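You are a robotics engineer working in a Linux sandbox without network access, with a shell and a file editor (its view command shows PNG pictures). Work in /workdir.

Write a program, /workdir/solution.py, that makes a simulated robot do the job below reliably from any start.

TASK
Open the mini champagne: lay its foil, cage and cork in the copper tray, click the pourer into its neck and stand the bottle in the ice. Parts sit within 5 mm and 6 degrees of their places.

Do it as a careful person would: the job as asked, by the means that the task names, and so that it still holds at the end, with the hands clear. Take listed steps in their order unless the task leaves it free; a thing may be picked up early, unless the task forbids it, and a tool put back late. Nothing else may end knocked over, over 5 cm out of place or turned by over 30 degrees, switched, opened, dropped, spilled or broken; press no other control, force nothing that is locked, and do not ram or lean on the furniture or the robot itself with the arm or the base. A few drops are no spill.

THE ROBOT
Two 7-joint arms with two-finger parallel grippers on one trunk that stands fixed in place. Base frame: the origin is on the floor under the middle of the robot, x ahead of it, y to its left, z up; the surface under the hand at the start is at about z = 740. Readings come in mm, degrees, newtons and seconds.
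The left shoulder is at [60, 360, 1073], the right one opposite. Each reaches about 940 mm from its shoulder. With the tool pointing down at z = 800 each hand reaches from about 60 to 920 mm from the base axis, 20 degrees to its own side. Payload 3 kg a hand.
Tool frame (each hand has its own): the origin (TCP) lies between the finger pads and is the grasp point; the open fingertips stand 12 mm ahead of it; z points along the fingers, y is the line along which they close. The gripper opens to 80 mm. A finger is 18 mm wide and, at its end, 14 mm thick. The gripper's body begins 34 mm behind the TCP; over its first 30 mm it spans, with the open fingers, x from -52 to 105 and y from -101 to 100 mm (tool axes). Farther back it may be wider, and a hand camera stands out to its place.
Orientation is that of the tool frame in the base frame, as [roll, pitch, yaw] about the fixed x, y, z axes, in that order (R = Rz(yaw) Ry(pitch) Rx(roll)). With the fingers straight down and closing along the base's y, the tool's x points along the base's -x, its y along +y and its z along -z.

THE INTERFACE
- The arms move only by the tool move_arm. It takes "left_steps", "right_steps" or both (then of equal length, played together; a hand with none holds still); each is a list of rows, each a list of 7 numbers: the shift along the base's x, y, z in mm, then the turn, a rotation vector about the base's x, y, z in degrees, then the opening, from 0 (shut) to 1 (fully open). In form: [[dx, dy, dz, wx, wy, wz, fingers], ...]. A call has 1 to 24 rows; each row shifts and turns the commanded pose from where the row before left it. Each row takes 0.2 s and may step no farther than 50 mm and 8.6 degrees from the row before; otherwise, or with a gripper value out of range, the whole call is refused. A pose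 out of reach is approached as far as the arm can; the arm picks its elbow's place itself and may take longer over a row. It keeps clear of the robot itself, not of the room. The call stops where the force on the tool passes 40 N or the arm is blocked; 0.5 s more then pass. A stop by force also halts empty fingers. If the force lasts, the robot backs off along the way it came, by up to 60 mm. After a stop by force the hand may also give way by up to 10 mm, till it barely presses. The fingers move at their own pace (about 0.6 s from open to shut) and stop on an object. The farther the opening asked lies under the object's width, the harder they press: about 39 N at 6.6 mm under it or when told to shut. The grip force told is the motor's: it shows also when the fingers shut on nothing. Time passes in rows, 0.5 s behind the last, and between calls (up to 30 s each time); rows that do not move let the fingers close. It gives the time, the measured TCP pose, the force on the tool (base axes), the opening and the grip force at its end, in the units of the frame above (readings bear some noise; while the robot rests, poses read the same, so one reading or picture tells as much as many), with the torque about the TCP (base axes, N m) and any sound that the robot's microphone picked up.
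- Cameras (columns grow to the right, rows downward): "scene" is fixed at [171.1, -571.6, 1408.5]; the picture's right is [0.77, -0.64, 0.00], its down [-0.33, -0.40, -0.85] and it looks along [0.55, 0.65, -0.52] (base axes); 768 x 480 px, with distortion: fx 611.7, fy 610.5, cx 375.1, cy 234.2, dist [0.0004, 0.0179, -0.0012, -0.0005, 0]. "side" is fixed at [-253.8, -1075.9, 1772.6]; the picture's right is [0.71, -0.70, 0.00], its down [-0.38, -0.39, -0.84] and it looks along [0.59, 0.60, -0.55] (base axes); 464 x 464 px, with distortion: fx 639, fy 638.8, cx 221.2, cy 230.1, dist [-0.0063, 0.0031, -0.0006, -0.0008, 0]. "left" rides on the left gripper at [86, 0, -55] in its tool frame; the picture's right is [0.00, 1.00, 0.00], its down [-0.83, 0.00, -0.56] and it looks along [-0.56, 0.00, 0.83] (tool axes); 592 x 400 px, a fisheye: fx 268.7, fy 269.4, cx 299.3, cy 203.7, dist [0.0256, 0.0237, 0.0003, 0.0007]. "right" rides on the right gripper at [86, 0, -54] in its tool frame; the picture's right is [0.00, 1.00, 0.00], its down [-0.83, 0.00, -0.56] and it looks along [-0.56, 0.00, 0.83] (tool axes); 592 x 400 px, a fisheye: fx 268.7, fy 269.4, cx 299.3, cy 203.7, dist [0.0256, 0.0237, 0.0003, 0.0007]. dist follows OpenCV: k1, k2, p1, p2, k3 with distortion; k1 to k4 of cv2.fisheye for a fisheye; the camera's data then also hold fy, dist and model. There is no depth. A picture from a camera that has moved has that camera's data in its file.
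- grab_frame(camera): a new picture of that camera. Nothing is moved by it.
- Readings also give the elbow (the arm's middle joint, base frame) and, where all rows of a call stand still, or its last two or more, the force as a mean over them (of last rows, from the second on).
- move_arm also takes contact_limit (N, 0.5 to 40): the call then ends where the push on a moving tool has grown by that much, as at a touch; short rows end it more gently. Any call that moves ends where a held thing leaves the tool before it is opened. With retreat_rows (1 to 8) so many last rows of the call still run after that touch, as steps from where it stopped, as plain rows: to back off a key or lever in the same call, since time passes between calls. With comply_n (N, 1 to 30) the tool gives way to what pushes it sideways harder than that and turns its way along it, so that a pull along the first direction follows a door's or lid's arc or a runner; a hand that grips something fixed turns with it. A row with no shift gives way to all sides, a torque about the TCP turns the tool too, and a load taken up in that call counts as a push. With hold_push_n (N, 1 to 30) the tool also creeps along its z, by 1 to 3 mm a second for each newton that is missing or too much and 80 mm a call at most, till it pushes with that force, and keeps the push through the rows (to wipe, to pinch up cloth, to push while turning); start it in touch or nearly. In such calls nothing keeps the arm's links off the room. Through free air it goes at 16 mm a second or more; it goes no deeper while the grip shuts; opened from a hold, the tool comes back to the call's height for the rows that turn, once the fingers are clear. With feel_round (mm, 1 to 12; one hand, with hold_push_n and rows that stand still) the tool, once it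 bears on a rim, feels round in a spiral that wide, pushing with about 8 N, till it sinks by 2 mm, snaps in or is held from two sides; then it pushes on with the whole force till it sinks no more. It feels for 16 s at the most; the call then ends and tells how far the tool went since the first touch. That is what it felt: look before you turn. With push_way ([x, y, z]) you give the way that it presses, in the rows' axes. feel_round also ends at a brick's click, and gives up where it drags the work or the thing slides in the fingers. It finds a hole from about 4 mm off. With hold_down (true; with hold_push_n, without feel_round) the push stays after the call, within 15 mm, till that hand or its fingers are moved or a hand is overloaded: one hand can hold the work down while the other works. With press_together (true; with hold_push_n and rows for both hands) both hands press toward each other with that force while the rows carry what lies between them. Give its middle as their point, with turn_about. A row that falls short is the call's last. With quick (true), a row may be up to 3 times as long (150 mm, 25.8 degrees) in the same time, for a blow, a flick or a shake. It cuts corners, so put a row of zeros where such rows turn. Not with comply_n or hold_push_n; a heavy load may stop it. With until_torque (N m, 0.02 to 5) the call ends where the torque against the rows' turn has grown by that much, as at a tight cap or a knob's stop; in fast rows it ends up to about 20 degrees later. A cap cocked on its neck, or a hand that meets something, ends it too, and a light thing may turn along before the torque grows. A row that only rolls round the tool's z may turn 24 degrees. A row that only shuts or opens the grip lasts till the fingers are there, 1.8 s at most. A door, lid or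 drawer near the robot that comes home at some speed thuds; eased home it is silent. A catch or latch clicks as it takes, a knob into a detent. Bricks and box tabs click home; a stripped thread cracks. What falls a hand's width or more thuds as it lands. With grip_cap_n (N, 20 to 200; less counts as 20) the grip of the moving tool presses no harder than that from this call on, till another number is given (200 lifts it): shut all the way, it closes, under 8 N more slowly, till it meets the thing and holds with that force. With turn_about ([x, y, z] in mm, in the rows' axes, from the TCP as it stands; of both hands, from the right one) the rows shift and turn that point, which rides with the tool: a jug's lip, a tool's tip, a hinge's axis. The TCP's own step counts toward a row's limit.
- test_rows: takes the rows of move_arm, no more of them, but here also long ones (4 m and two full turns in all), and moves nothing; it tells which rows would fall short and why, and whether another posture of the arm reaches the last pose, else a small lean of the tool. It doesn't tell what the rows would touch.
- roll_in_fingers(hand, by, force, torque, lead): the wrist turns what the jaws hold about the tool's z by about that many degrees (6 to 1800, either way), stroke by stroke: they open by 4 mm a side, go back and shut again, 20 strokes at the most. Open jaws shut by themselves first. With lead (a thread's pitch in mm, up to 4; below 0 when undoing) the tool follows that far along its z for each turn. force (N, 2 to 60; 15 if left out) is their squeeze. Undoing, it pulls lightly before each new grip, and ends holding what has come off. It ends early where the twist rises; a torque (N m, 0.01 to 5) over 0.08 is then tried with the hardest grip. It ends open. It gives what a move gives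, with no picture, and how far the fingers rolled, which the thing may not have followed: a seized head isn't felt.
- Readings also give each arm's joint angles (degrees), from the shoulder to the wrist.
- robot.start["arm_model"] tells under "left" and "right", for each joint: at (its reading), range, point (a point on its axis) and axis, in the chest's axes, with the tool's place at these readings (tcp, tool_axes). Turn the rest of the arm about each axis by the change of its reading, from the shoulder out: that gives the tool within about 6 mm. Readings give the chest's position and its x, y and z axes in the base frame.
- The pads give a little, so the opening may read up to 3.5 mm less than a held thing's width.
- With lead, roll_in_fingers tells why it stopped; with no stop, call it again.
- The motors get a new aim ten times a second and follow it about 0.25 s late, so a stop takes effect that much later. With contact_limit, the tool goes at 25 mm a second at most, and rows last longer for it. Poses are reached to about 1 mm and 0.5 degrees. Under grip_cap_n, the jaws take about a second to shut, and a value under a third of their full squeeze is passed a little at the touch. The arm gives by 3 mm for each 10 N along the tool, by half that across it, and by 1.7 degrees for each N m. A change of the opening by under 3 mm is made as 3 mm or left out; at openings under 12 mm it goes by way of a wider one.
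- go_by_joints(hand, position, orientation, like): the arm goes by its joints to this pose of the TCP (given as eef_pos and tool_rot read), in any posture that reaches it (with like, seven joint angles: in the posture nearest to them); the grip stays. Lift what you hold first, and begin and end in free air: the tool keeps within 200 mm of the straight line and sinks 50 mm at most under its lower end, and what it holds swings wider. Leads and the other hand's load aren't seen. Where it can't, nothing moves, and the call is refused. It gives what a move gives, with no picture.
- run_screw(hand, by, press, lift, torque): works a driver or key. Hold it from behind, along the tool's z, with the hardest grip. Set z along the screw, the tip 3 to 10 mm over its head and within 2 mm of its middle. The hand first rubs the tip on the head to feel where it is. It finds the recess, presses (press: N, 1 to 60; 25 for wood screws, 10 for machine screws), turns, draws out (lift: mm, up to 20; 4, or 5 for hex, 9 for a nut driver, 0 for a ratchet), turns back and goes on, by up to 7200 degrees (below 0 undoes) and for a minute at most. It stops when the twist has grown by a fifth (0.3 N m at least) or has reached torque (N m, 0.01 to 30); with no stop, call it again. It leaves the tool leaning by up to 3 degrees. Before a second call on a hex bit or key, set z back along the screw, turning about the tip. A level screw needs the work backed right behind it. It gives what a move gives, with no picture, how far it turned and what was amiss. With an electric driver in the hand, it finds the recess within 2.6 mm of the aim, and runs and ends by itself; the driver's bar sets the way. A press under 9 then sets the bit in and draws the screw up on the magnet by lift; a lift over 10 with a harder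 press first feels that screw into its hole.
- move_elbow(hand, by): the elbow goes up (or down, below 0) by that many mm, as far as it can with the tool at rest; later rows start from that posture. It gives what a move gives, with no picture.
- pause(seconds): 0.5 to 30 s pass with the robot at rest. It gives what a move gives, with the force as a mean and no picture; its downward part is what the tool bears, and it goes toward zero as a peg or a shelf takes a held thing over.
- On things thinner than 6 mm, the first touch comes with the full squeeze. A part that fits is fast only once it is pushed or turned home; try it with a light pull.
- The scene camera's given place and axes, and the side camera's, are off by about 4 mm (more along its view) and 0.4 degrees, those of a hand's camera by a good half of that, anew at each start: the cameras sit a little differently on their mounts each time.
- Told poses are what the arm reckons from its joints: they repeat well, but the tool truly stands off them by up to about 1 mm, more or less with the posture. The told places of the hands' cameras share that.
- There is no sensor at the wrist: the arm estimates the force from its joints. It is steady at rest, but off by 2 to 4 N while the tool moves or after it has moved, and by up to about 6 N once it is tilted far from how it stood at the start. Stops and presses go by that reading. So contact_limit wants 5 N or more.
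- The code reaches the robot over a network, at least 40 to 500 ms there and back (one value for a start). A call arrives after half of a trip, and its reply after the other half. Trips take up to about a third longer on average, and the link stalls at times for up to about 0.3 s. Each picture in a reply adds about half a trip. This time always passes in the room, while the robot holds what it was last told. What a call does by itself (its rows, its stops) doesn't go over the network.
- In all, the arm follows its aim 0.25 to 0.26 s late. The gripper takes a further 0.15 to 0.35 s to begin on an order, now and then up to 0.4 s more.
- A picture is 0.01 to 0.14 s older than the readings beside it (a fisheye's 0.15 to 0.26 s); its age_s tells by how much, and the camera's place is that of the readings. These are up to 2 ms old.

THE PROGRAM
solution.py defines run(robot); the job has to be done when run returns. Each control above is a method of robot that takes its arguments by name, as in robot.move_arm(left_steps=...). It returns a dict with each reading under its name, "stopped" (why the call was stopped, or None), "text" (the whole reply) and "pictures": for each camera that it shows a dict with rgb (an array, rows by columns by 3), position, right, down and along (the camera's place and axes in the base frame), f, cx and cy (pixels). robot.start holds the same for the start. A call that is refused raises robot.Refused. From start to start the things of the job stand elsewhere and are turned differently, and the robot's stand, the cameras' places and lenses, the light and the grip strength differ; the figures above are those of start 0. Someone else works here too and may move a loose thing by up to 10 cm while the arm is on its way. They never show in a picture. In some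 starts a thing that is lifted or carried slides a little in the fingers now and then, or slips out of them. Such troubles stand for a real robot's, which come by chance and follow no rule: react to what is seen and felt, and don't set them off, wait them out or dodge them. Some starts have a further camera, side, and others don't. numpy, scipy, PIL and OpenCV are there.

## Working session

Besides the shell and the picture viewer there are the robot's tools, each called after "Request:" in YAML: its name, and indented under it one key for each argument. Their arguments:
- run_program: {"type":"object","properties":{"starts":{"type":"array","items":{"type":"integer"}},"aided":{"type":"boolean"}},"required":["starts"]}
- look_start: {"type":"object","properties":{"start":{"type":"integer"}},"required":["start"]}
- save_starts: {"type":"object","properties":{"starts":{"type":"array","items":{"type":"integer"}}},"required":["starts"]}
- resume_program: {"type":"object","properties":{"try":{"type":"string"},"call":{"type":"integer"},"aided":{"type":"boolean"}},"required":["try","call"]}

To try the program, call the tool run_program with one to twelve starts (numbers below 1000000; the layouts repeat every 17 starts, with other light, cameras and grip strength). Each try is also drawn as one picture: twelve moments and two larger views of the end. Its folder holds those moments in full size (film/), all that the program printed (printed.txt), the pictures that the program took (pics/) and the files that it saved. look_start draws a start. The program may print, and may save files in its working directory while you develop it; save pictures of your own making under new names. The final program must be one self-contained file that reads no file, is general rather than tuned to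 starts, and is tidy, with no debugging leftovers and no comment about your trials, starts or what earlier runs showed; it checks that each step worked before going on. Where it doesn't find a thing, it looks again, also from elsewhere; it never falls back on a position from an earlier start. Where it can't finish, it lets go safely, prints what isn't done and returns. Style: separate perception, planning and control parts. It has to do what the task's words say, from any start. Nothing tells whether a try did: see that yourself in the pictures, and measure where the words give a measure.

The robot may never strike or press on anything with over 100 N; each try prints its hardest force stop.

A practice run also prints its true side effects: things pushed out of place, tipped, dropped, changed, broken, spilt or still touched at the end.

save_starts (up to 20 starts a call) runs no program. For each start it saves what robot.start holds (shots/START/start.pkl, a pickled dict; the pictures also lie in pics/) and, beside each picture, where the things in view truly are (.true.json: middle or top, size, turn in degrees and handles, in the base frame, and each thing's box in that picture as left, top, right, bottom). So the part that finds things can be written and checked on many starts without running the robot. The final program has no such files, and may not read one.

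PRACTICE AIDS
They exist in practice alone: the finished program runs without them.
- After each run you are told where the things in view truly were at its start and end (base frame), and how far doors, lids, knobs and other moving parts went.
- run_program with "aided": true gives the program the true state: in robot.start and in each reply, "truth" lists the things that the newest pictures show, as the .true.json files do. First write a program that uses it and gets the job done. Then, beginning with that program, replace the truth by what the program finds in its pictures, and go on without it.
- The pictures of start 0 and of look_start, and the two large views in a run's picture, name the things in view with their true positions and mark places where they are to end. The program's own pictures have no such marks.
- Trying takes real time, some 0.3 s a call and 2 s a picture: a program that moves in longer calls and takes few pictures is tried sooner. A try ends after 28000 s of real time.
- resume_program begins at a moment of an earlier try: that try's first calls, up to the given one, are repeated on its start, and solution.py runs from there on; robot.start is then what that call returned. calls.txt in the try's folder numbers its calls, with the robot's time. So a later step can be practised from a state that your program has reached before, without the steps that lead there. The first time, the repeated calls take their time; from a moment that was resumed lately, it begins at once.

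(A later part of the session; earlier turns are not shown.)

```bash
cd /workdir; sed -n 420,580p src/c_see.py; cat src/e_control.py
```

```text
        return [solid.moved(self.pose(thing)) for thing in things for solid in thing.solids]

    def put(self, thing, pose):
        """Notes that a thing has come to stand somewhere else."""
        self.take(thing)
        self.poses[thing] = pose

    def take(self, thing):
        self.sightings.pop(self.whole(thing), None)
        self.bases.pop(thing, None)
        self.poses.pop(thing, None)

    def seat(self, part, base):
        self.take(part)
        self.bases[part] = base

    def settled(self, shape, pose):
        """The pose at which a thing comes to rest that is let go at this one."""
        if shape in (TRAY, LEAFLET, STAND):
            return Pose((*pose.at[:2], TABLE), about(UP, pose.yaw))
        tilt, tilts = angle_between(pose.z, UP), np.array((0, 180, *shape.tilts))
        rest = tilts[np.argmin(np.abs(tilts - tilt) + 15 * (tilts % 180 == 0))]
        centre = shape.middle(pose) if rest % 180 else pose.at + pose.z * shape.length * (rest > 0)
        return shape.resting(centre, about(unit(np.cross(UP, pose.z)), rest - tilt) @ pose.axes, self.ground(centre[None])[0])

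    def misplacement(self, thing):
        """How far the farther end of a thing is from where it belongs in the tray."""
        ends = np.outer((0, thing.length), UP)
        return level_distance(self.pose(thing).place(ends), (self.pose(TRAY) @ IN_TRAY[thing]).place(ends)).max() + 50 * (
            self.pose(thing).z @ IN_TRAY[thing].z < 0.9)

    def ground(self, points):
        """The height of what a part would rest on at these points."""
        local = self.poses[TRAY].local(points)
        in_tray = np.all(np.abs(local[:, :2]) < TRAY.half, axis=1)
        off = level_distance(local, (TRAY.bucket_x, 0, 0))
        return TABLE + np.select([off < TRAY.well_radius - 8, off < TRAY.bucket_radius - 8, in_tray], [TRAY.well_floor, TRAY.ice, TRAY.floor])

    def table(self):
        """Where in AREA the table is known to be, as a grid."""
        return binary_closing(self.bare.reshape(len(AREA_X), -1) > 0, iterations=1)

    def room(self, without):
        """For each point of AREA: how far it is from the table's edge and from anything else on the table."""
        room = distance_transform_edt(self.table()).ravel() * CELL
        for solid in self.solids(without):
            room = np.minimum(room, solid.distance(AREA + 10 * UP))
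        return room

    def clutter_distance(self):
        """For each point of AREA: how far it is from whatever stands behind the bare part of the table."""
        table = self.table()
        return distance_transform_edt(table | ~np.maximum.accumulate(table, axis=0)).ravel() * CELL

    def map_table(self, view):
        tray = appearance_of(TRAY)
        seeds = self.poses[TRAY].place(tray.track + 30 * tray.normals)
        self.bare += plain_surface(view.behind(self.solids()), seeds)
        for thing, pose in self.poses.items():
            footprint = np.min([solid.distance(pose.local(AREA)) for solid in thing.solids], axis=0)
            self.bare[footprint < 18] = 1

    def in_sight(self, thing, view):
        view = view.behind(self.solids(thing))
        return appearance_of(self.shape(thing)).share_shown(self.poses[thing], view) > 0.55

    def refine(self, thing, pose, views, above=0.0):
        if thing in (TRAY, LEAFLET):
            spread = (4, 4, 0.7, 0.1, 0.1, 2)
        elif thing in (BOTTLE, STAND):
            spread = (4, 4, 0.7, 0.4, 0.4, 0.001)
        else:
            spread = (4, 4, 0.7, 0.5, 0.5, 0.001) if abs(pose.z[2]) > 0.7 else (4, 4, 0.7, 0.001, 8, 8)
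        frame = np.eye(3) if abs(pose.z[2]) > 0.7 else about(UP, bearing(pose.z))
        return appearance_of(self.shape(thing), above).fit(pose, views, spread, frame)

    def confirm(self, thing, view):
        """Measures a thing at about its known place. False if it is not there."""
        appearance, known = appearance_of(self.shape(thing)), self.settled(thing, self.poses[thing])
        view = view.behind(self.solids(thing))
        swing = 4 if thing in (TRAY, LEAFLET) else 20 if abs(known.z[2]) < 0.7 else 0
        pose, match = appearance.search(known.shifted(lattice(*[(0, -5, 5, -10, 10)] * 2, [0])), [view], 5, swing)
        if match < self.FOUND:
            return False
        pose, _ = self.refine(thing, pose, [view])
        earlier = self.sightings.get(thing, [])[-2:] if pose.near(known, 5, 12) else []
        if earlier:
            pose, _ = self.refine(thing, known, earlier + [view])
        self.note(thing, pose, earlier + [view])
        return True

    def note(self, thing, pose, views):
        known = self.poses.get(thing)
        moved = known is None or not pose.near(known, 6, 5)
        if thing is TRAY and known is not None and moved:
            for other in [t for t in IN_TRAY if t in self.poses and self.ground(self.poses[t].at[None])[0] > TABLE]:
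                self.put(other, pose @ known.inverse() @ self.poses[other])
        if thing is BOTTLE:
            self.label = self.label * (not moved) + sum(label_evidence(pose, view) for view in views[-1 if not moved else 0:])
            stripe = ramp(np.abs(wrap(np.arange(360) - LABEL_BEARING)), LABEL_SPAN / 2 + 2, LABEL_SPAN / 2 - 2)
            score = np.array([self.label @ np.roll(stripe, shift) for shift in range(360)])
            best = towards(np.arange(360.0)[score > score.max() - 0.01 * np.ptp(score) - 1e-9])
            shift = int(np.rint(bearing(best.sum(0))))
            pose, self.label = pose @ Pose(axes=about(UP, shift)), np.roll(self.label, -shift)
        else:
            pose = self.settled(thing, pose)
        self.poses[thing], self.sightings[thing] = pose, views

    def find(self, thing, views):
        """Looks for a thing anywhere in the views. False if it is not seen."""
        appearance = appearance_of(self.shape(thing))
        clear = [view.behind(self.solids(thing, TRAY), blank=True).behind(self.solids(thing)) for view in views]
        if thing is TRAY:
            ways = [(appearance.guesses(views), 10)]
        elif thing is LEAFLET:
            around = AREA[::2][np.abs(level_distance(AREA[::2], self.poses[TRAY].at) - 205) < 125]
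            around = around[np.rint(around[:, 0] / CELL) % 2 == 0]
            facing = bearing(around - self.poses[TRAY].at)[:, None] - 90 + np.arange(-60, 61, 8)
            ways = [(Pose(around[:, None], about(UP, facing)).flat(), 8)]
        elif thing in (BOTTLE, STAND):
            ways = [(Pose(AREA), 0)]
        else:
            middles = (AREA[:, None] + lattice(*[(0, CELL / 2)] * 2, [0])).reshape(-1, 3)
            ground = self.ground(middles)
            probes = middles[:, None] + (ground[:, None] - TABLE + np.array([14, 30]))[..., None] * UP
            paint = PAINTS.index(thing.paints[-1])
            likely = np.argsort(-sum(view.read(probes, paint)[0].max(1) for view in clear))[:600]
            ways = list(zip(resting_poses(thing, middles[likely], ground[likely]), (0, 0, 20)))
        found = []
        for guesses, swing in ways:
            pose, match = appearance.search(guesses, clear, 22 if thing is LEAFLET else CELL, swing)
            if match > self.FOUND:
                pose, support = self.refine(thing, pose, clear)
                if support > 0.4:
                    found.append((support + appearance.match(pose[None], clear)[0], pose))
        if found:
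            self.note(thing, max(found, key=lambda way: way[0])[1], [view.behind(self.solids(thing)) for view in views])
        return bool(found)

    def is_seated(self, part, base, view):
        """Whether the view shows a part on this base rather than the base without it."""
        others = tuple(other for other, under in self.bases.items() if under is base and other is not part)
        view, above = view.behind(self.solids(base, part)), SEATS[part, base] - 3
        on, off = (appearance_of(dressed(base, parts), above).match(self.poses[base][None], [view])[0] for parts in (others + (part,), others))
        return on > off

    def in_hand(self, shape, held, tool, view):
        """The pose in the tool's frame at which the view shows a held thing, or None."""
        appearance, view = appearance_of(shape), view.behind(self.solids())
        slides = lattice(np.arange(-6, 7, 3), np.arange(-12, 13, 3), np.arange(-30, 31, 7.5))
        guesses = tool @ Pose(np.outer(slides[:, 0], EX) + np.outer(slides[:, 1], UP), about(EY, slides[:, 2])) @ held
        match = appearance.match(guesses, [view])
        if match.max() < self.FOUND:
            return None
        guess = guesses[np.argmax(match - 0.1 * np.linalg.norm(slides / (12, 12, 30), axis=1))]
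        return tool.inverse() @ appearance.fit(guess, [view], (3, 0.7, 3, 0.7, 3, 0.7), tool.axes)[0]

# ======================================================================================
# Control
# ======================================================================================

MOST_ROWS = 24
STILL = np.zeros(6)
TOUCH = 7.0     # the force that tells of a touch, safely above the noise of a moving arm


class Setback(Exception):
    """A step has not had its effect, but may be tried again."""


def roll_pitch_yaw(axes):
    yaw = bearing(axes[:, 0])
    rest = about(UP, -yaw) @ axes
    return np.degrees([np.arctan2(-rest[1, 2], rest[1, 1]), np.arctan2(-rest[2, 0], rest[0, 0])]).tolist() + [float(yaw)]


class Rig:
    """The link to the robot, with its latest readings and the sounds that it has picked up."""

    def __init__(self, robot):
        self.robot, self.reading, self.sounds = robot, robot.start, ''

    def call(self, control, **arguments):
        """Runs a control and returns why it was stopped, if it was."""
        try:
            self.reading = getattr(self.robot, control)(**arguments)
        except self.robot.Refused as refusal:
            raise Setback(f'{control} was refused: {refusal}') from refusal
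        self.sounds += ' '.join(line for line in self.reading['text'].splitlines() if line.startswith('heard'))
        return self.reading['stopped']

    def picture(self, camera):
        self.call('pause', seconds=0.5)     # pictures are older than the poses told with them
        return self.robot.grab_frame(camera=camera)['pictures'][camera]


class Hand:
    """Drives one arm with its gripper and camera."""

    def __init__(self, rig, side):
        self.rig, self.side = rig, side
        self.arm = Arm(rig.robot.start, side)
        self.opening = self.width   # as asked of the fingers
        self.load = None
        self.mount_error = Pose()

    def read(self, name):
        return np.array(self.rig.reading[f'{self.side}_{name}'], float)

    @property
    def tool(self):
        return Pose(self.read('eef_pos'), Rotation.from_euler('xyz', self.read('tool_rot'), degrees=True).as_matrix())

    @property
    def joints(self):
        return self.read('joint angles')

    @property
    def width(self):
        return float(self.read('width'))

    @property
    def holding(self):
        return self.opening == 0 and self.width > 8

    def solids(self):
        return self.arm.solids(self.joints, self.width)

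    def calibrate(self):
        self.open(FULL_OPENING)
        picture = self.rig.picture(self.side)
        self.mount_error = calibrate_camera(picture, self.tool)

    def look(self):
        picture = self.rig.picture(self.side)
        return View(picture, self.mount_error, hand_solids(self.tool, self.width))

    def play(self, steps, **options):
        rows = [[*map(float, step), min(self.opening / FULL_OPENING, 1.0)] for step in steps]
        return self.rig.call('move_arm', **{f'{self.side}_steps': rows}, **options)

    def open(self, width):
        if abs(width - self.opening) > 1:
            self.opening, self.load = width, None
            self.play([STILL])

    def close(self, squeeze):
        self.opening = 0
        self.play([STILL], grip_cap_n=squeeze)

    def follow(self, path, **options):
        """Runs along a path, and returns why it was stopped, if it was."""
        while path:
            path = sweep(self.tool, path[0]) + path[1:]
            poses, path = join([self.tool] + path[:MOST_ROWS]), path[MOST_ROWS:]
            if len(poses) > 1 and (stopped := self.play(np.hstack(poses[:-1].step_to(poses[1:])), **options)):
                return stopped
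            if not self.tool.near(poses[-1], 12, 4):
                return 'the pose is out of reach'

    def move(self, path):
        if stopped := self.follow(path):
            raise Setback(f'the {self.side} arm was stopped: {stopped}')

    def move_to(self, goal, step=ROW_SHIFT):
        self.move(sweep(self.tool, goal, shift=step))

    def settle(self, goal):
        """Moves to a pose in free air as closely as the arm can."""
        for _ in range(2):
            if not self.tool.near(goal, 1, 0.7):
                self.move_to(goal, 15)

    def feel_to(self, goal, step=5.0, force=TOUCH):
        """Moves slowly towards a pose, and tells whether a touch ended the move."""
        return bool(self.follow(sweep(self.tool, goal, shift=step), contact_limit=force))

    def swing(self, posture):
        tool = self.arm.forward(posture)[0]
        if stopped := self.rig.call('go_by_joints', hand=self.side, position=tool.at.tolist(),
                                    orientation=roll_pitch_yaw(tool.axes), like=posture.tolist()):
            raise Setback(f'the {self.side} arm was stopped: {stopped}')

    def back_off(self, distance):
        self.move_to(backed(self.tool, distance), 12)

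    def lift(self, height):
        """Pulls straight up, slowly at first, since the load may have to come off its seat."""
        start = self.tool
        loose = start.shifted(UP * min(height, 24))
        self.move(sweep(start, loose, shift=3) + sweep(loose, start.shifted(UP * height), shift=12))

    def set_down(self, release):
        """Lowers the load till it stands."""
        touched = self.tool.at[2] > release.at[2] + 9 and self.feel_to(release.shifted(8 * UP))
        if not touched:
            self.feel_to(release.shifted(-1.2 * UP), 1.2, 5)
        if self.tool.at[2] > release.at[2] + 7:
            raise Setback(f'the {self.load.shape.name} met something on its way down')

    def press_home(self):
        """Pushes down, harder each time, and tells whether a click was heard."""
        self.rig.sounds = ''
        for force in (14, 21, 26, 30):
            self.play([STILL] * 10, hold_push_n=force, push_way=[0, 0, -1])
            if 'snap' in self.rig.sounds:
                break
        self.ease()
        return 'snap' in self.rig.sounds

    def feel_round(self):
        """Feels for a hole under the load, which bears on its rim."""
        self.play([STILL] * 10, hold_push_n=10, push_way=[0, 0, -1], feel_round=6)
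        self.ease()

    def ease(self):
        """Raises the arm's aim until the tool no longer presses down."""
        for _ in range(8):
            push = self.read('force')[2]
            if push < 3:
                break
            self.play([np.append(UP * min(0.4 * push, 4), np.zeros(3)), STILL, STILL])
```

```bash
cd /workdir; sed -n 1,400p src/d_plan.py
```

```text
# ======================================================================================
# Planning
# ======================================================================================

LEAST_GAP = 2.5         # between the hand and anything that it is not to touch
ROOMY_GAP = 14.0        # more room than this gains nothing
SWING_GAP = 30.0        # while the arm swings by its joints
FAR = 35.0              # distances are not worked out beyond this
ROW_SHIFT, ROW_TURN = 35.0, 7.0
SPINS = Pose(axes=about(UP, HEADINGS))

# No camera watches the room beside the robot, so the arms stay out of it. There is least room on
# the left, where the elbow is therefore carried inside its shoulder.
SIDES = [box((160, 375, 1360), (1500, 1500, 2500)), box((140, 425, 900), (400, 1500, 1360)),
         box((-900, 525, 0), (1500, 1500, 2500)), box((-900, -1500, 0), (1500, -780, 2500))]
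ELBOW_SWING = {'left': 0.4, 'right': 0.0}     # sine of its angle off the vertical


class NoWay(Exception):
    """No motion was found that is in reach and clear of everything."""


class Arm:
    """Kinematics of one arm, for stacks of joint angles."""

    def __init__(self, start, side):
        model = start['arm_model'][side]
        chest = Pose(start['chest position'], np.array(start['chest axes']).T)
        self.side = side
        self.zero = np.array(model['at'])
        self.low, self.high = np.array(model['range']).T
        self.points = chest.place(np.array(model['point']))
        self.axes = unit(np.array(model['axis']) @ chest.axes.T)
        self.tool = chest @ Pose(model['tcp'], Rotation.from_matrix(np.array(model['tool_axes']).T).as_matrix())
        self.shoulder = self.points[0]
        self.inward = -np.sign(self.shoulder[1])
        self.cross = np.cross(np.eye(3), self.axes[:, None])
        self.swing = ELBOW_SWING[side]

    def forward(self, joints):
        """The tool's pose, and a point and the axis of each joint."""
        angle = np.radians(joints - self.zero)[..., None, None]
        spins = np.eye(3) + np.sin(angle) * self.cross + (1 - np.cos(angle)) * (self.cross @ self.cross)
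        shifts = self.points - (spins @ self.points[..., None])[..., 0]
        rot, at = np.eye(3), np.zeros(3)
        points, axes = [], []
        for i in range(7):
            at, rot = at + (rot @ shifts[..., i, :, None])[..., 0], rot @ spins[..., i, :, :]
            points.append(at + rot @ self.points[i])
            axes.append(rot @ self.axes[i])
        return Pose(at, rot) @ self.tool, np.stack(points, -2), np.stack(axes, -2)

    def approach(self, joints, goal, rounds, swing=None):
        """Joint angles that put the tool at `goal`, and by how far they miss it."""
        for _ in range(rounds):
            tool, points, axes = self.forward(joints)
            miss = np.concatenate([goal.at - tool.at, 3.5 * turn_of(goal.axes @ np.swapaxes(tool.axes, -1, -2))], -1)
            slopes = np.concatenate([np.cross(axes, tool.at[..., None, :] - points), 200 * axes], -1)
            inverse = slopes @ np.linalg.inv(np.swapaxes(slopes, -1, -2) @ slopes + 30 * np.eye(6))
            step = (inverse @ miss[..., None])[..., 0]
            if swing is not None:
                elbow, wrist = points[..., 3, :] - self.shoulder, unit(points[..., 5, :] - self.shoulder)
                inward = self.inward * unit(np.cross(UP, wrist))
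                pull = np.sum(np.cross(axes, elbow[..., None, :]) * inward[..., None, :], -1) * (np.arange(7) < 3)
                pull = pull - (inverse @ (np.swapaxes(slopes, -1, -2) @ pull[..., None]))[..., 0]
                lack = swing * np.linalg.norm(np.cross(elbow, wrist), axis=-1) - np.sum(elbow * inward, -1)
                step = step + pull * (lack / (np.sum(pull * pull, -1) + 5000))[..., None]
            step = np.degrees(step)
            joints = joints + step * 20 / np.maximum(np.abs(step).max(-1, keepdims=True), 20)
            joints = np.clip(joints, self.low, self.high)
        return joints, np.linalg.norm(miss, axis=-1)

    def near(self, joints, goal):
        """The posture for a goal that is nearest to the given one, with the elbow in its usual place."""
        return self.approach(self.approach(joints, goal, 22, self.swing)[0], goal, 4)[0]

    def solve(self, goals):
        """A natural posture for each goal, and its strain (infinite if out of reach)."""
        joints = np.tile([70 * self.swing, 35, -70 * self.swing, 100, 0, 60, 0], (len(goals), 1))
        now = self.forward(joints[0])[0]
        swing = wrap(bearing(goals.at - 200 * goals.z - self.shoulder) - bearing(now.at - self.shoulder))
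        joints[:, 0] += swing * self.axes[0, 2]
        now, _, axes = self.forward(joints)
        middle = (self.low[6] + self.high[6]) / 2
        roll = np.sum(turn_of(goals.axes @ np.swapaxes(now.axes, -1, -2)) * axes[:, 6], -1)
        joints[:, 6] = middle + 0.8 * wrap(roll - middle)
        joints, miss = self.approach(self.near(joints, goals), goals, 1)
        return joints, np.where(miss < 1, self.strain(joints), np.inf)

    def track(self, joints, path):
        """The postures that rows along `path` lead to, and the worst strain among them."""
        postures, worst = [], 0.0
        for goal in path:
            reached, miss = self.approach(joints, goal, 4)
            worst = max(worst, self.strain(reached))
            if miss > 1.5 or np.abs(reached - joints).max() > 25 or worst == np.inf:
                return None, np.inf
            postures.append(joints := reached)
        return np.array(postures), worst

    def strain(self, joints):
        """Zero for an easy posture; grows near the joints' ends and at full stretch."""
        low, high = self.low.copy(), self.high.copy()
        low[3], high[5] = 28.0, 150.0
        room = np.minimum(joints - low, high - joints)
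        return np.where(room.min(-1) < 7, np.inf, np.sum(np.maximum(1 - room / 28, 0) ** 2, -1))

    def links(self, joints):
        """Balls that cover the arm from the elbow to the wrist: centres and radii."""
        tool, points, axes = self.forward(joints)
        elbow, wrist, along, across = points[..., 3, :], points[..., 5, :], axes[..., 4, :], axes[..., 5, :]
        back = along * np.sign(np.sum(along * (elbow - wrist), -1, keepdims=True))
        balls = [(elbow + 58 * axes[..., 3, :], 60), (elbow - 58 * axes[..., 3, :], 60),
                 (points[..., 2, :] * 0.8 + self.shoulder * 0.2, 65), (wrist + 300 * back, 65), (wrist + 215 * back, 62),
                 (wrist + 150 * back - 70 * across, 45), (wrist + 80 * back - 80 * across, 45),
                 (wrist - 70 * across, 60), (wrist, 58), (tool.at - 215 * tool.z, 52)]
        return np.stack([centre for centre, _ in balls], -2), np.array([radius for _, radius in balls], float)

    def solids(self, joints, width):
        centres, radii = self.links(joints)
        return hand_solids(self.forward(joints)[0], width) + [ball(*pair) for pair in zip(centres, radii)]


def clearance(solids, tools, skin, floor=TABLE - 1.5):
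    """The least distance from the solids and the table to points that ride with each of the tool poses."""
    points = tools.place(skin)
    low, high = points.min(1), points.max(1)
    least = np.minimum(low[:, 2] - floor, FAR)
    for solid in solids:
        bottom, top = solid.bounds()
        near = (np.maximum(low - top, bottom - high).max(1) < least) & (least > 0)
        if near.any():
            least[near] = np.minimum(least[near], solid.distance(points[near]).min(1))
    return least


BODY_SKIN = np.concatenate([solid.skin(9 if solid.bounds()[1][2] > -60 else 15) for solid in HAND_BODY])
BODY_SKIN = BODY_SKIN[np.min([solid.distance(BODY_SKIN) for solid in HAND_BODY], axis=0) > -0.5]
FINGER_ROOM = 5.0       # fingers need less room than the rest: they work next to things


@cache
def finger_skin(width):
    return np.concatenate([solid.skin(9) for solid in fingers(width)])


def hand_gap(solids, tools, width):
    """How much room the hand has at each of these poses."""
    if len(tools) > 200:
        return np.concatenate([hand_gap(solids, tools[i:i + 200], width) for i in range(0, len(tools), 200)])
    finger_gap = clearance(solids, tools, finger_skin(width))
    return np.minimum(clearance(solids, tools, BODY_SKIN), finger_gap + FINGER_ROOM * (finger_gap >= LEAST_GAP))


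def crowding(gap):
    return np.where(gap < LEAST_GAP, np.inf, 2 * np.maximum(1 - gap / ROOMY_GAP, 0) ** 2)


def sweep(a, b, long_way=False, shift=ROW_SHIFT):
    """Poses from a to b that turn about the vertical and tilt about the closing line."""
    spin = wrap(bearing(b.axes[:, 1]) - bearing(a.axes[:, 1]))
    spin -= 360 * np.sign(spin) * long_way
    rest = turn_of((about(UP, spin) @ a.axes).T @ b.axes)
    rows = max(np.linalg.norm(b.at - a.at) / shift, (abs(spin) + np.linalg.norm(rest)) / ROW_TURN)
    if rows < 1e-4:
        return []
    share = np.linspace(0, 1, int(np.ceil(rows)) + 1)[1:]
    return list(Pose(a.at + np.outer(share, b.at - a.at), about(UP, share * spin) @ a.axes @ turn(np.outer(share, rest))))


def at_least(pose, height):
    return pose.shifted(UP * max(height - pose.at[2], 0))


def backed(tool, by):
    return tool.shifted(-by * tool.z)


@dataclass(frozen=True)
class Grip:
    """How a thing is taken and carried."""
    spots: tuple        # height on its axis and offset of the TCP towards the hand, the best first
    opening: float
    squeezes: tuple     # the next is used when the fingers have slid off
    lift: float         # how far it is raised before it is carried off
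    standoff: float = 50.0
    tilts: tuple = tuple(np.arange(-180, 180, 7.5))

    @cache
    def holds(self, shape):
        """The poses that the thing may have in the tool's frame, and the cost of each."""
        poses, costs = [], []
        for rank, (height, offset) in enumerate(self.spots):
            for tilt in self.tilts:
                grasp = Pose((-offset * np.sign(tilt), 0, height), hand_frame(0, tilt))[None]
                pads = grasp.place(finger_skin(width_across(shape, height)))[0]
                fits = np.min(level_distance(pads, 0) - np.interp(pads[:, 2], shape.heights, shape.radii, 0, 0)) > -1
                gap = clearance(shape.solids, grasp, BODY_SKIN, -np.inf)[0]
                if fits and gap > LEAST_GAP and (20 < abs(tilt) < 160 or not offset):
                    poses.append(grasp.inverse())
                    costs.append(0.1 * rank + crowding(2 * gap) / 4)
        return join(poses), np.array(costs)


def width_across(shape, height):
    return 2 * shape.radius_at(height + np.linspace(-7, 7, 8)).max()


GENTLE, FIRM = (20, 26, 32, 200), (200,)
GRIPS = {FOIL: Grip(((33, 0), (28, 0)), 54, GENTLE, 58), CAGE: Grip(((29, 0), (29, 4)), 47, FIRM, 50),
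         CORK: Grip(((26, 0), (26, 4), (2, 0), (2, 9)), 42, FIRM, 40), POURER: Grip(((38, 0), (28, 3)), 43, FIRM, 40),
         BOTTLE: Grip(((176, 0),), 54, FIRM, 10, standoff=70)}
BODY_GRIP = Grip(((83, 3),), FULL_OPENING, FIRM, 5, standoff=75, tilts=(-90,))
WALL_GRIP = Grip(((80, 46),), 52, FIRM, 0, standoff=110, tilts=(-30, -15, 0, 15, 30))     # across the bucket's wall and the ice


@dataclass
class Load:
    """A thing in the hand."""
    shape: Round
    held: Pose      # in the tool's frame
    grip: Grip
    base: Round = None      # what it was taken off

    def gap(self, solids, tools):
        heights = np.linspace(0, self.shape.length, 3 + int(self.shape.length // 12))
        rings = np.concatenate([RING[::5] * self.shape.radius_at(h) + UP * h for h in heights])
        return clearance(solids, tools, self.held.place(rings), floor=TABLE - ROOMY_GAP)

    def solids(self, tool):
        return [solid.moved(tool @ self.held) for solid in self.shape.solids]


@dataclass(eq=False)
class Goal:
    """The poses at which a thing may be put, in the frame of the thing `anchor` (or of the robot)."""
    places: Pose
    costs: np.ndarray   # for each place, and for each of SPINS by which the thing is turned off it
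    rise: float         # from how far above it the thing is lowered
    anchor: object = None
    leans: tuple = ()   # ways in which it may be let go leaning: angles across and along the closing line


@dataclass
class Transfer:
    """How a thing is taken for the way to a goal."""
    load: Load
    goal: Goal
    pick: Pose
    posture: np.ndarray     # of the arm as it waits and looks before the pick
    cost: float


def travel(first, last):
    """The cost of going from one posture to another; a wrist that has to flip over makes it dear."""
    return np.sum(((last - first) / (300, 300, 300, 300, 150, 300, 280)) ** 2, -1)


def leant(tools, shape, places, lean):
    """Tool poses that tip a standing thing over the edge of its lower end."""
    along = unit(tools.axes[..., 1] * (1, 1, 0))
    way = unit(lean[0] * np.cross(along, UP) + lean[1] * along)
    end = 0 if places.flat().z[0, 2] > 0 else -1
    pivot = places.at + places.z * shape.heights[end] + shape.radii[end] * way
    return Pose(pivot, turn(np.cross(UP, way) * np.hypot(*lean))) @ tools.shifted(-pivot)


class Planner:
    """Finds motions for one arm among the given solids."""

    def __init__(self, arm, solids, frames=None):
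        self.arm, self.solids, self.frames = arm, solids, frames or {}

    def places(self, goal):
        return self.frames.get(goal.anchor, Pose()) @ goal.places

    def arm_gap(self, postures):
        centres, radii = self.arm.links(postures)
        gaps = [centres[..., 2] - TABLE] + [solid.distance(centres) for solid in self.solids]
        return (np.min(gaps, axis=0) - radii).min(-1)

    def outreach(self, postures):
        """How deep the arm reaches into the room at the robot's sides."""
        centres, radii = self.arm.links(postures)
        return np.max([radii - side.distance(centres) for side in SIDES], axis=(0, -1))

    def rate(self, tools, width):
        """The cost of each tool pose, and a posture for it."""
        cost, postures = np.full(len(tools), np.inf), np.zeros((len(tools), 7))
        free = np.linalg.norm(backed(tools, 207).at - self.arm.shoulder, axis=1) < 820
        if free.any():
            cost[free] = crowding(hand_gap(self.solids, tools[free], width))
        free = np.isfinite(cost)
        if free.any():
            postures[free], strain = self.arm.solve(tools[free])
            cost[free] += strain + crowding(self.arm_gap(postures[free]) / 2)
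            cost[free] += crowding(LEAST_GAP - self.outreach(postures[free]) / 4)
        return cost, postures

    def follow(self, joints, path, width, load=None, spare=0.0):
        """The cost of a path from this posture, and the posture at its end."""
        if not path:
            return 0.0, joints
        postures, cost = self.arm.track(joints, path)
        if postures is None:
            return np.inf, None
        tools = join(path)
        gap = min(hand_gap(self.solids, tools, width).min(), self.arm_gap(postures).min() / 2)
        if load:
            gap = min(gap, load.gap(self.solids, tools).min())
        if self.outreach(postures).max() > max(self.outreach(joints), 0):
            return np.inf, None
        return cost + crowding(gap - spare), postures[-1]

    def route(self, joints, start, goal, width, load=None):
        """The lowest good way through the air: its cost, its poses and the posture at its end."""
        best = np.inf, None, None
        spin = wrap(bearing(goal.axes[:, 1]) - bearing(start.axes[:, 1]))
        low, high = sorted((start.at[2], goal.at[2]))
        for long_way in (False, True)[:1 + (abs(spin) > 50)]:
            for height in (low, (low + high) / 2, high, high + 40, high + 100, high + 170):
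                a, b = at_least(start, height), at_least(goal, height)
                path = sweep(start, a) + sweep(a, b, long_way) + sweep(b, goal)
                cost, posture = self.follow(joints, path, width, load, spare=1.5)
                cost += (height - low) / 400 + long_way * 0.3
                if cost < best[0]:
                    best = cost, path, posture
                if best[0] < (height - low) / 400 + 0.5:
                    return best
        return best

    def swing_clear(self, joints, goal, width):
        """Whether the arm can go straight by its joints from one posture to the other."""
        postures = np.linspace(joints, goal, 3 + int(np.abs(goal - joints).max() / 4))
        tools, outreach = self.arm.forward(postures)[0], self.outreach(postures)
        straight = np.linspace(tools.at[0], tools.at[-1], len(postures))
        return (np.linalg.norm(tools.at - straight, axis=1).max() < 170 and tools.at[:, 2].min() > straight[:, 2].min() - 35
                and outreach.max() < max(outreach[0] + 1, 0)
                and self.arm_gap(postures).min() > SWING_GAP and hand_gap(self.solids, tools, width).min() > SWING_GAP)

    def swings(self, first, last, width, choices):
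        """Postures by which the arm can swing from one posture to the other, or None; so many stops between are tried."""
        if self.swing_clear(first, last, width):
            return [last]
        chance = np.random.default_rng(0)
        stops = first + chance.uniform(-0.1, 1.1, (1500, 1)) * (last - first) + chance.normal(0, (30, 15, 8, 15, 20, 15, 15), (1500, 7))
        stops += chance.normal(0, 25, (1500, 1)) * (1, 0, -1, 0, 0, 0, 0)
        stops = stops[np.isfinite(self.arm.strain(stops)) & (self.outreach(stops) < max(self.outreach(first), 0))]
        stops = stops[np.argsort(np.linalg.norm(stops - first, axis=1) + np.linalg.norm(stops - last, axis=1))]
        early, late = [], []
        for stop in stops[:choices]:
            leaves, arrives = self.swing_clear(first, stop, width), self.swing_clear(stop, last, width)
            if leaves and arrives:
                return [stop, last]
            for a, b in [(stop, b) for b in late[:8] if leaves] + [(a, stop) for a in early[:8] if arrives]:
                if self.swing_clear(a, b, width):
                    return [a, b, last]
            early += [stop] * int(leaves)
            late += [stop] * int(arrives)

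    def ways_out(self, joints, width):
        """Paths from this posture into free air, each with the posture at its end."""
        tool = self.arm.forward(joints)[0]
        home = unit((self.arm.shoulder - tool.at) * (1, 1, 0))
        for height, back in ((220, 0), (280, 0), (280, 70), (160, 0), (340, 70), (220, 100), (340, 150), (280, -70), (0, 0)):
            high = at_least(tool, TABLE + height)
            end = high.shifted(back * home)
            if hand_gap(self.solids, end[None], width)[0] > SWING_GAP:
                for path in (sweep(tool, high) + sweep(high, end), sweep(tool, end)):
                    cost, posture = self.follow(joints, path, width)
                    if cost < np.inf and self.arm_gap(posture) > SWING_GAP:
                        yield path, posture
                        break

    def journey(self, joints, posture, width):
        """How an empty hand gets into a posture: legs that are lists of poses, or postures to swing to."""
        if self.arm.swing and joints[1] < 1:
            # The elbow is behind the shoulder; it comes over the top while the arm is turned inward.
            stops = [np.array([*arm, 0, 70, joints[6]]) for arm in ((-15, -20, 78, 128), (80, 3, -5, 124))]
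            if all(self.swing_clear(a, b, width) for a, b in zip([joints] + stops, stops)):
                return stops + self.journey(stops[-1], posture, width)
        start, goal = self.arm.forward(joints)[0], self.arm.forward(posture)[0]
        cost, path, reached = self.route(joints, start, goal, width)
        if cost < 2.5 and np.abs(reached - posture).max() < 20:
            return [path]
        pairs = list(product(*[islice(self.ways_out(end, width), 3) for end in (joints, posture)]))
        for choices in (0, 500):
            for (leaving, first), (arriving, last) in pairs[::4] if choices else pairs:
                if stops := self.swings(first, last, width, choices):
                    return [leaving, *stops, arriving[-2::-1] + [goal]]
        if path is None:
            raise NoWay(f'the {self.arm.side} arm has no clear way')
        return [path]

    def stations(self, tools, width):
        """Costs and postures for tool poses by thing, by spin about the thing's axis and by hold.

        Where the thing lies on its side, only the spins with a level closing line count.
        """
        slant = np.abs(tools.axes[..., 2, 1])
```

```bash
cd /workdir; sed -n 400,625p src/d_plan.py
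```

```text
        slant = np.abs(tools.axes[..., 2, 1])
        level = (slant < slant.min(1, keepdims=True) + 0.02) & (tools.z[..., 2] < 0.05)
        costs, postures = np.full(level.shape, np.inf), np.zeros(level.shape + (7,))
        costs[level], postures[level] = self.rate(tools[level], width)
        costs += 0.5 * (1 + tools.z[..., 2])
        if self.arm.side == 'left':     # it comes from its own side and leaves the middle to the right arm
            costs += 3 * (1 - tools.z @ towards(-55))
        return costs, postures

    def pickings(self, things, held, width):
        tools = things[:, None, None] @ SPINS[:, None] @ held.inverse()
        return tools, *self.stations(tools, width)

    def placings(self, shape, held, goal, width):
        """Tool poses, costs and postures at a goal, by place and lean, by spin and by hold; and the place of each."""
        places = self.places(goal)[:, None, None]
        level = places @ SPINS[:, None] @ held.inverse()
        variants = [level] + [leant(level, shape, places, lean) for lean in goal.leans]
        tools = Pose(np.concatenate([v.at for v in variants]), np.concatenate([v.axes for v in variants]))
        leaning = np.repeat([0] + [0.2 + np.hypot(*lean) / 14 for lean in goal.leans], len(places))
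        foot = (CAMERA.inverse() @ held).at - goal.rise * (tools.axes @ CAMERA.axes)[..., 2, :]
        unseen = angle_between(unit(foot), UP) > 42
        costs, postures = self.stations(tools, width)
        return tools, costs + leaning[:, None, None] + 1.5 * unseen, postures, np.tile(np.arange(len(places)), len(variants))

    def onward(self, shape, grip, things, goal):
        """For each pose of a thing and each of SPINS: the cost of bringing it from there to the goal."""
        held, hold_costs = grip.holds(shape)
        picking = self.pickings(things, held, grip.opening)[1]
        usable, count = np.isfinite(picking).any((0, 1)), len(HEADINGS)
        if not usable.any():
            return np.full((len(things), count), np.inf)
        _, placing, _, sites = self.placings(shape, held[usable], goal, grip.opening)
        after = np.array([np.min(placing + np.roll(goal.costs[sites], spin, 1)[..., None], (0, 1)) for spin in range(count)])
        picking = (picking + hold_costs)[..., usable]
        return np.array([np.min(np.roll(picking, -spin, 1) + after, (1, 2)) for spin in range(count)]).T

    def carriage(self, joints, start, place, load, rise):
        """The cost of carrying a load to a place and leaving it there, and the way to above that place."""
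        width, above = load.grip.opening, place.shifted(rise * UP)
        cost, path, joints = self.route(joints, start, above, width, load)
        for leg in (sweep(above, place, shift=20), sweep(place, backed(place, load.grip.standoff), shift=20)):
            if cost < np.inf:
                more, joints = self.follow(joints, leg, width)
                cost = max(cost, more)
        return cost, path

    def transfer(self, shape, pose, grip, goal):
        """The best way to take a thing for this goal, or None."""
        held, hold_costs = grip.holds(shape)
        picks, pick_costs, postures = (a[0] for a in self.pickings(pose[None], held, grip.opening))
        for hold in np.flatnonzero(np.isfinite(pick_costs).any(0)):
            shut = finger_skin(width_across(shape, held[hold].inverse().at[2]) + 2)
            pick_costs[clearance(self.solids, picks[:, hold], shut) < 0, hold] = np.inf
        usable = np.flatnonzero(np.isfinite(pick_costs).any(0))
        if not len(usable):
            return None
        places, place_costs, end_postures, sites = self.placings(shape, held[usable], goal, grip.opening)
        spin, hold = np.nonzero(np.isfinite(pick_costs))
        site, end_spin, end_hold = np.nonzero(np.isfinite(place_costs))
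        i, j = np.nonzero(hold[:, None] == usable[end_hold])
        picks, places = picks[spin, hold], places[site, end_spin, end_hold]
        costs = (pick_costs[spin, hold] + hold_costs[hold])[i] + place_costs[site, end_spin, end_hold][j]
        costs += travel(postures[spin, hold][i], end_postures[site, end_spin, end_hold][j])
        costs += goal.costs[sites[site[j]], end_spin[j] - spin[i]]
        best, tried = None, {}
        for k in np.argsort(costs)[:np.isfinite(costs).sum()]:
            if sum(tried.values()) >= 60 or (best and (costs[k] > best.cost - 0.3 or sum(tried.values()) >= 16)):
                break
            ends = ('pick', i[k]), ('place', j[k])
            if any(tried.get(end, 0) >= 2 for end in ends):
                continue
            tried.update({end: tried.get(end, 0) + 1 for end in ends})
            pick, posture, load = picks[i[k]], postures[spin[i[k]], hold[i[k]]], Load(shape, held[hold[i[k]]], grip)
            lifted = pick.shifted(grip.lift * UP)
            reach_cost, waiting = self.follow(posture, sweep(pick, backed(pick, grip.standoff), shift=17), grip.opening)
            lift_cost, raised = self.follow(posture, sweep(pick, lifted), grip.opening)
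            if reach_cost + lift_cost < np.inf:
                cost = costs[k] + max(reach_cost, lift_cost, self.carriage(raised, lifted, places[j[k]], load, goal.rise)[0]) / 2
                if cost < (best.cost if best else np.inf):
                    best = Transfer(replace(load, held=pick.inverse() @ pose), goal, pick, waiting, cost)
        return best

    def delivery(self, joints, tool, load, goal):
        """Where the held thing is to be let go, in the goal's frame, and the way to above there."""
        places, costs, postures, sites = self.placings(load.shape, load.held[None], goal, load.grip.opening)
        places, costs = places.flat(), (costs + goal.costs[sites, :, None] + travel(joints, postures)).ravel()
        best = np.inf, None, None
        for k in np.argsort(costs)[:min(np.isfinite(costs).sum(), 14)]:
            if costs[k] < best[0] - 0.3:
                cost, path = self.carriage(joints, tool, places[k], load, goal.rise)
                best = min(best, (costs[k] + cost / 2, places[k] @ load.held, path), key=lambda way: way[0])
        if best[0] == np.inf:
            raise NoWay(f'there is no clear way to put down the {load.shape.name}')
        return self.frames.get(goal.anchor, Pose()).inverse() @ best[1], best[2]

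    def tow(self, tray, place):
        """The best way to take the tray by its bucket for sliding it to another place, or None."""
        (height, radius), width = WALL_GRIP.spots[0], WALL_GRIP.opening
        headings, tilts, sides = lattice(HEADINGS, WALL_GRIP.tilts, (-90, 90)).T
        grasps = Pose(radius * towards(headings + sides) + (TRAY.bucket_x, 0, height), hand_frame(headings, tilts))
        grasps = grasps[clearance(TRAY.solids, grasps, BODY_SKIN, -np.inf) > 2 * LEAST_GAP]
        picks, ends = tray @ grasps, place @ grasps
        (costs, postures), (end_costs, _) = self.rate(picks, width), self.rate(ends, width)
        lever = np.cross(picks.at - (tray @ Pose(EX * TRAY.bucket_x / 2)).at, unit(place.at - tray.at))[:, 2]
        costs += end_costs + (lever / 40) ** 2 + 1 + picks.z[:, 2]
        for k in np.argsort(costs)[:min(np.isfinite(costs).sum(), 30)]:
            rise, waiting = self.follow(postures[k], sweep(picks[k], backed(picks[k], WALL_GRIP.standoff)), width)
            slide, _ = self.follow(postures[k], sweep(picks[k], ends[k]) + sweep(ends[k], backed(ends[k], WALL_GRIP.standoff)), width)
            if rise + slide < np.inf:
                return Transfer(Load(TRAY, grasps[k].inverse(), WALL_GRIP), None, picks[k], waiting, costs[k])

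    def lookout(self, target, distance, used):
        """A posture from which the camera sees the target, away from the camera places already used."""
        headings, tilts = lattice(HEADINGS[::2], (-10, -35, -60)).T
        axes = hand_frame(headings, tilts) @ CAMERA.axes
        cameras = Pose(target - distance * axes[..., 2], axes)
        costs, postures = self.rate(cameras @ CAMERA.inverse(), FULL_OPENING)
        for solid in self.solids:
            costs += 3 * np.array([solid.entry(camera.at, camera.z) < distance - 30 for camera in cameras])
        for eye in used:
            costs += 2 * ramp(np.linalg.norm(cameras.at - eye, axis=1), distance / 2, 0)
        costs += (1 + cameras.z[:, 2]) * 2
        if costs.min() == np.inf:
            raise NoWay('there is no place to look from')
        return postures[costs.argmin()]


def spread_out(costs, count, apart):
    """The indices of the cheapest points of AREA that lie at least `apart` from each other."""
    costs, chosen = costs.copy(), []
    while len(chosen) < count and costs.min() < np.inf:
        chosen.append(costs.argmin())
        costs[level_distance(AREA, AREA[chosen[-1]]) < apart] = np.inf
    return np.array(chosen, int)


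def shortfall(value, wanted, scale):
    return np.maximum((wanted - value) / scale, 0) ** 2


def free_spin(places, costs, rise, anchor=None):
    return Goal(places, np.zeros((len(places), len(HEADINGS))) + np.reshape(costs, (-1, 1)), rise, anchor)


def tray_in_reach(scene, shoulder):
    """Where the tray is to be slid so that the arm at `shoulder` reaches the parts' places; None if it may stay."""
    tray, room = scene.pose(TRAY), scene.room(TRAY).reshape(len(AREA_X), -1)
    shifts = lattice(np.arange(-180, 1, CELL), np.arange(-150, 151, CELL), [0])
    reach = np.max([level_distance((tray @ IN_TRAY[part]).at + shifts, shoulder) for part in (FOIL, CAGE, CORK)], axis=0)
    rim = tray.place(appearance_of(TRAY).track[::2])
    swept = rim + np.linspace(0, 1, 5)[:, None, None, None] * shifts[:, None]
    cells = np.clip(np.rint((swept - AREA[0])[..., :2] / CELL).astype(int), 0, np.array(room.shape) - 1)
    gaps = room[cells[..., 0], cells[..., 1]].min(2)
    costs = shortfall(-reach, -775, 25) + shortfall(gaps[-1], 35, 25) + level_distance(shifts, 0) / 80
    costs[gaps.min(0) < np.minimum(gaps[0], 12)] = np.inf
    return tray.shifted(shifts[costs.argmin()]) if reach[level_distance(shifts, 0).argmin()] > 800 else None


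def work_goal(scene, shoulder, tray_home):
    """Where the bottle may be opened: in easy reach of the arm at `shoulder`, and out of that arm's and the tray's ways."""
    reach = level_distance(AREA, shoulder)
    costs = shortfall(-reach, -690, 60) + shortfall(reach, 520, 60) + level_distance(AREA, scene.pose(BOTTLE).at) / 400
    for site in [scene.pose(POURER).at] + [(scene.pose(TRAY) @ place).at for place in IN_TRAY.values()]:
        way = (site - shoulder) * (1, 1, 0)
        nearest = shoulder + np.outer(np.clip((AREA - shoulder) @ way / (way @ way), 0, 1), way)
        aside = level_distance(AREA, nearest) * np.sign(np.cross(way, AREA - shoulder)[:, 2])
        costs += shortfall(aside, 180, 60)
    room = np.minimum(scene.room(BOTTLE), TRAY.solids[1].moved(tray_home).distance(AREA))
    costs += np.where(room < 45, np.inf, shortfall(room, 70, 30))
    spots = spread_out(costs, 16, 25)
    return free_spin(Pose(AREA[spots]), costs[spots], BODY_GRIP.lift)


def staging_spots(scene, thing, near, shoulder, others):
    """Free spots of the table at which a thing may be set down to be taken in another way."""
    reach, room = level_distance(AREA, shoulder), scene.room(thing)
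    costs = shortfall(-reach, -640, 60) + shortfall(reach, 500, 60) + level_distance(AREA, near) / 500
    costs += np.where(room < 50, np.inf, shortfall(room, 90, 40)) + shortfall(scene.clutter_distance(), 170, 50)
    costs += shortfall(np.min([solid.distance(AREA + 60 * UP) for solid in others], axis=0), 150, 50)
    in_place = thing is BOTTLE and room[level_distance(AREA, near).argmin()] > 35
    return [near * (1, 1, 0) + TABLE * UP] * int(in_place) + list(AREA[spread_out(costs, 3, 70)])


def rest_goal(shape, spots):
    """Any way of putting a thing down at these spots."""
    ways = [np.eye(3)[None]] + [HEAD_DOWN[None], about(UP, HEADINGS) @ about(EY, 90)] * (shape.name != BOTTLE.name)
    return free_spin(join([shape.resting(spot, axes, TABLE) for spot in spots for axes in ways]), 0, 15)


def tray_goal(thing, keep_yaw):
    costs = np.where(HEADINGS == 0, 0, np.inf if keep_yaw else 0)[None]
    if thing is BOTTLE:
        return Goal(IN_TRAY[thing][None], costs, TRAY.bucket_top - TRAY.well_floor + 14, TRAY)
    return Goal(IN_TRAY[thing][None], costs, TRAY.bucket_top + 4, TRAY, tuple((0, lean) for lean in (-6, 6, -12, 12, -18, 18)))


NECK_GOAL = free_spin(Pose(UP * SEATS[POURER, BOTTLE])[None], 0, 30, BOTTLE)


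def plan_transfer(planner, shape, pose, grip, goal, spots):
    """The next move that brings a thing towards its goal: directly, or by standing or laying it on the table first."""
    best = planner.transfer(shape, pose, grip, replace(goal, leans=()))
    if goal.leans and (best is None or best.cost > 1.5):
        best = planner.transfer(shape, pose, grip, goal) or best
    if best:
        return replace(best, goal=goal)
    upright = planner.places(goal).axes[0]
    for spot in spots:
        standing = shape.resting(spot, upright[None], TABLE)
        stand = Goal(standing, planner.onward(shape, grip, standing, goal), 10 if shape.name == BOTTLE.name else 25)
        if np.isinf(goal.costs).any():
            stand.costs += (wrap(HEADINGS) / 70) ** 2
        if pose.z @ upright[:, 2] < 0.7:
            stand.leans = tuple((lean, 0) for lean in (-8, 8, -16, 16, -23, 23))
        if best := shape is not POURER and planner.transfer(shape, pose, grip, stand):
            return best
        lying = about(UP, HEADINGS) @ about(EY, 90)
        settled = shape.resting(spot, about(UP, HEADINGS) @ about(EY, shape.tilts[0]), TABLE)
        later = planner.onward(shape, grip, settled, goal if shape is POURER else stand).min(1)
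        if best := planner.transfer(shape, pose, grip, free_spin(shape.resting(spot, lying, TABLE), later, 25)):
            return best
```

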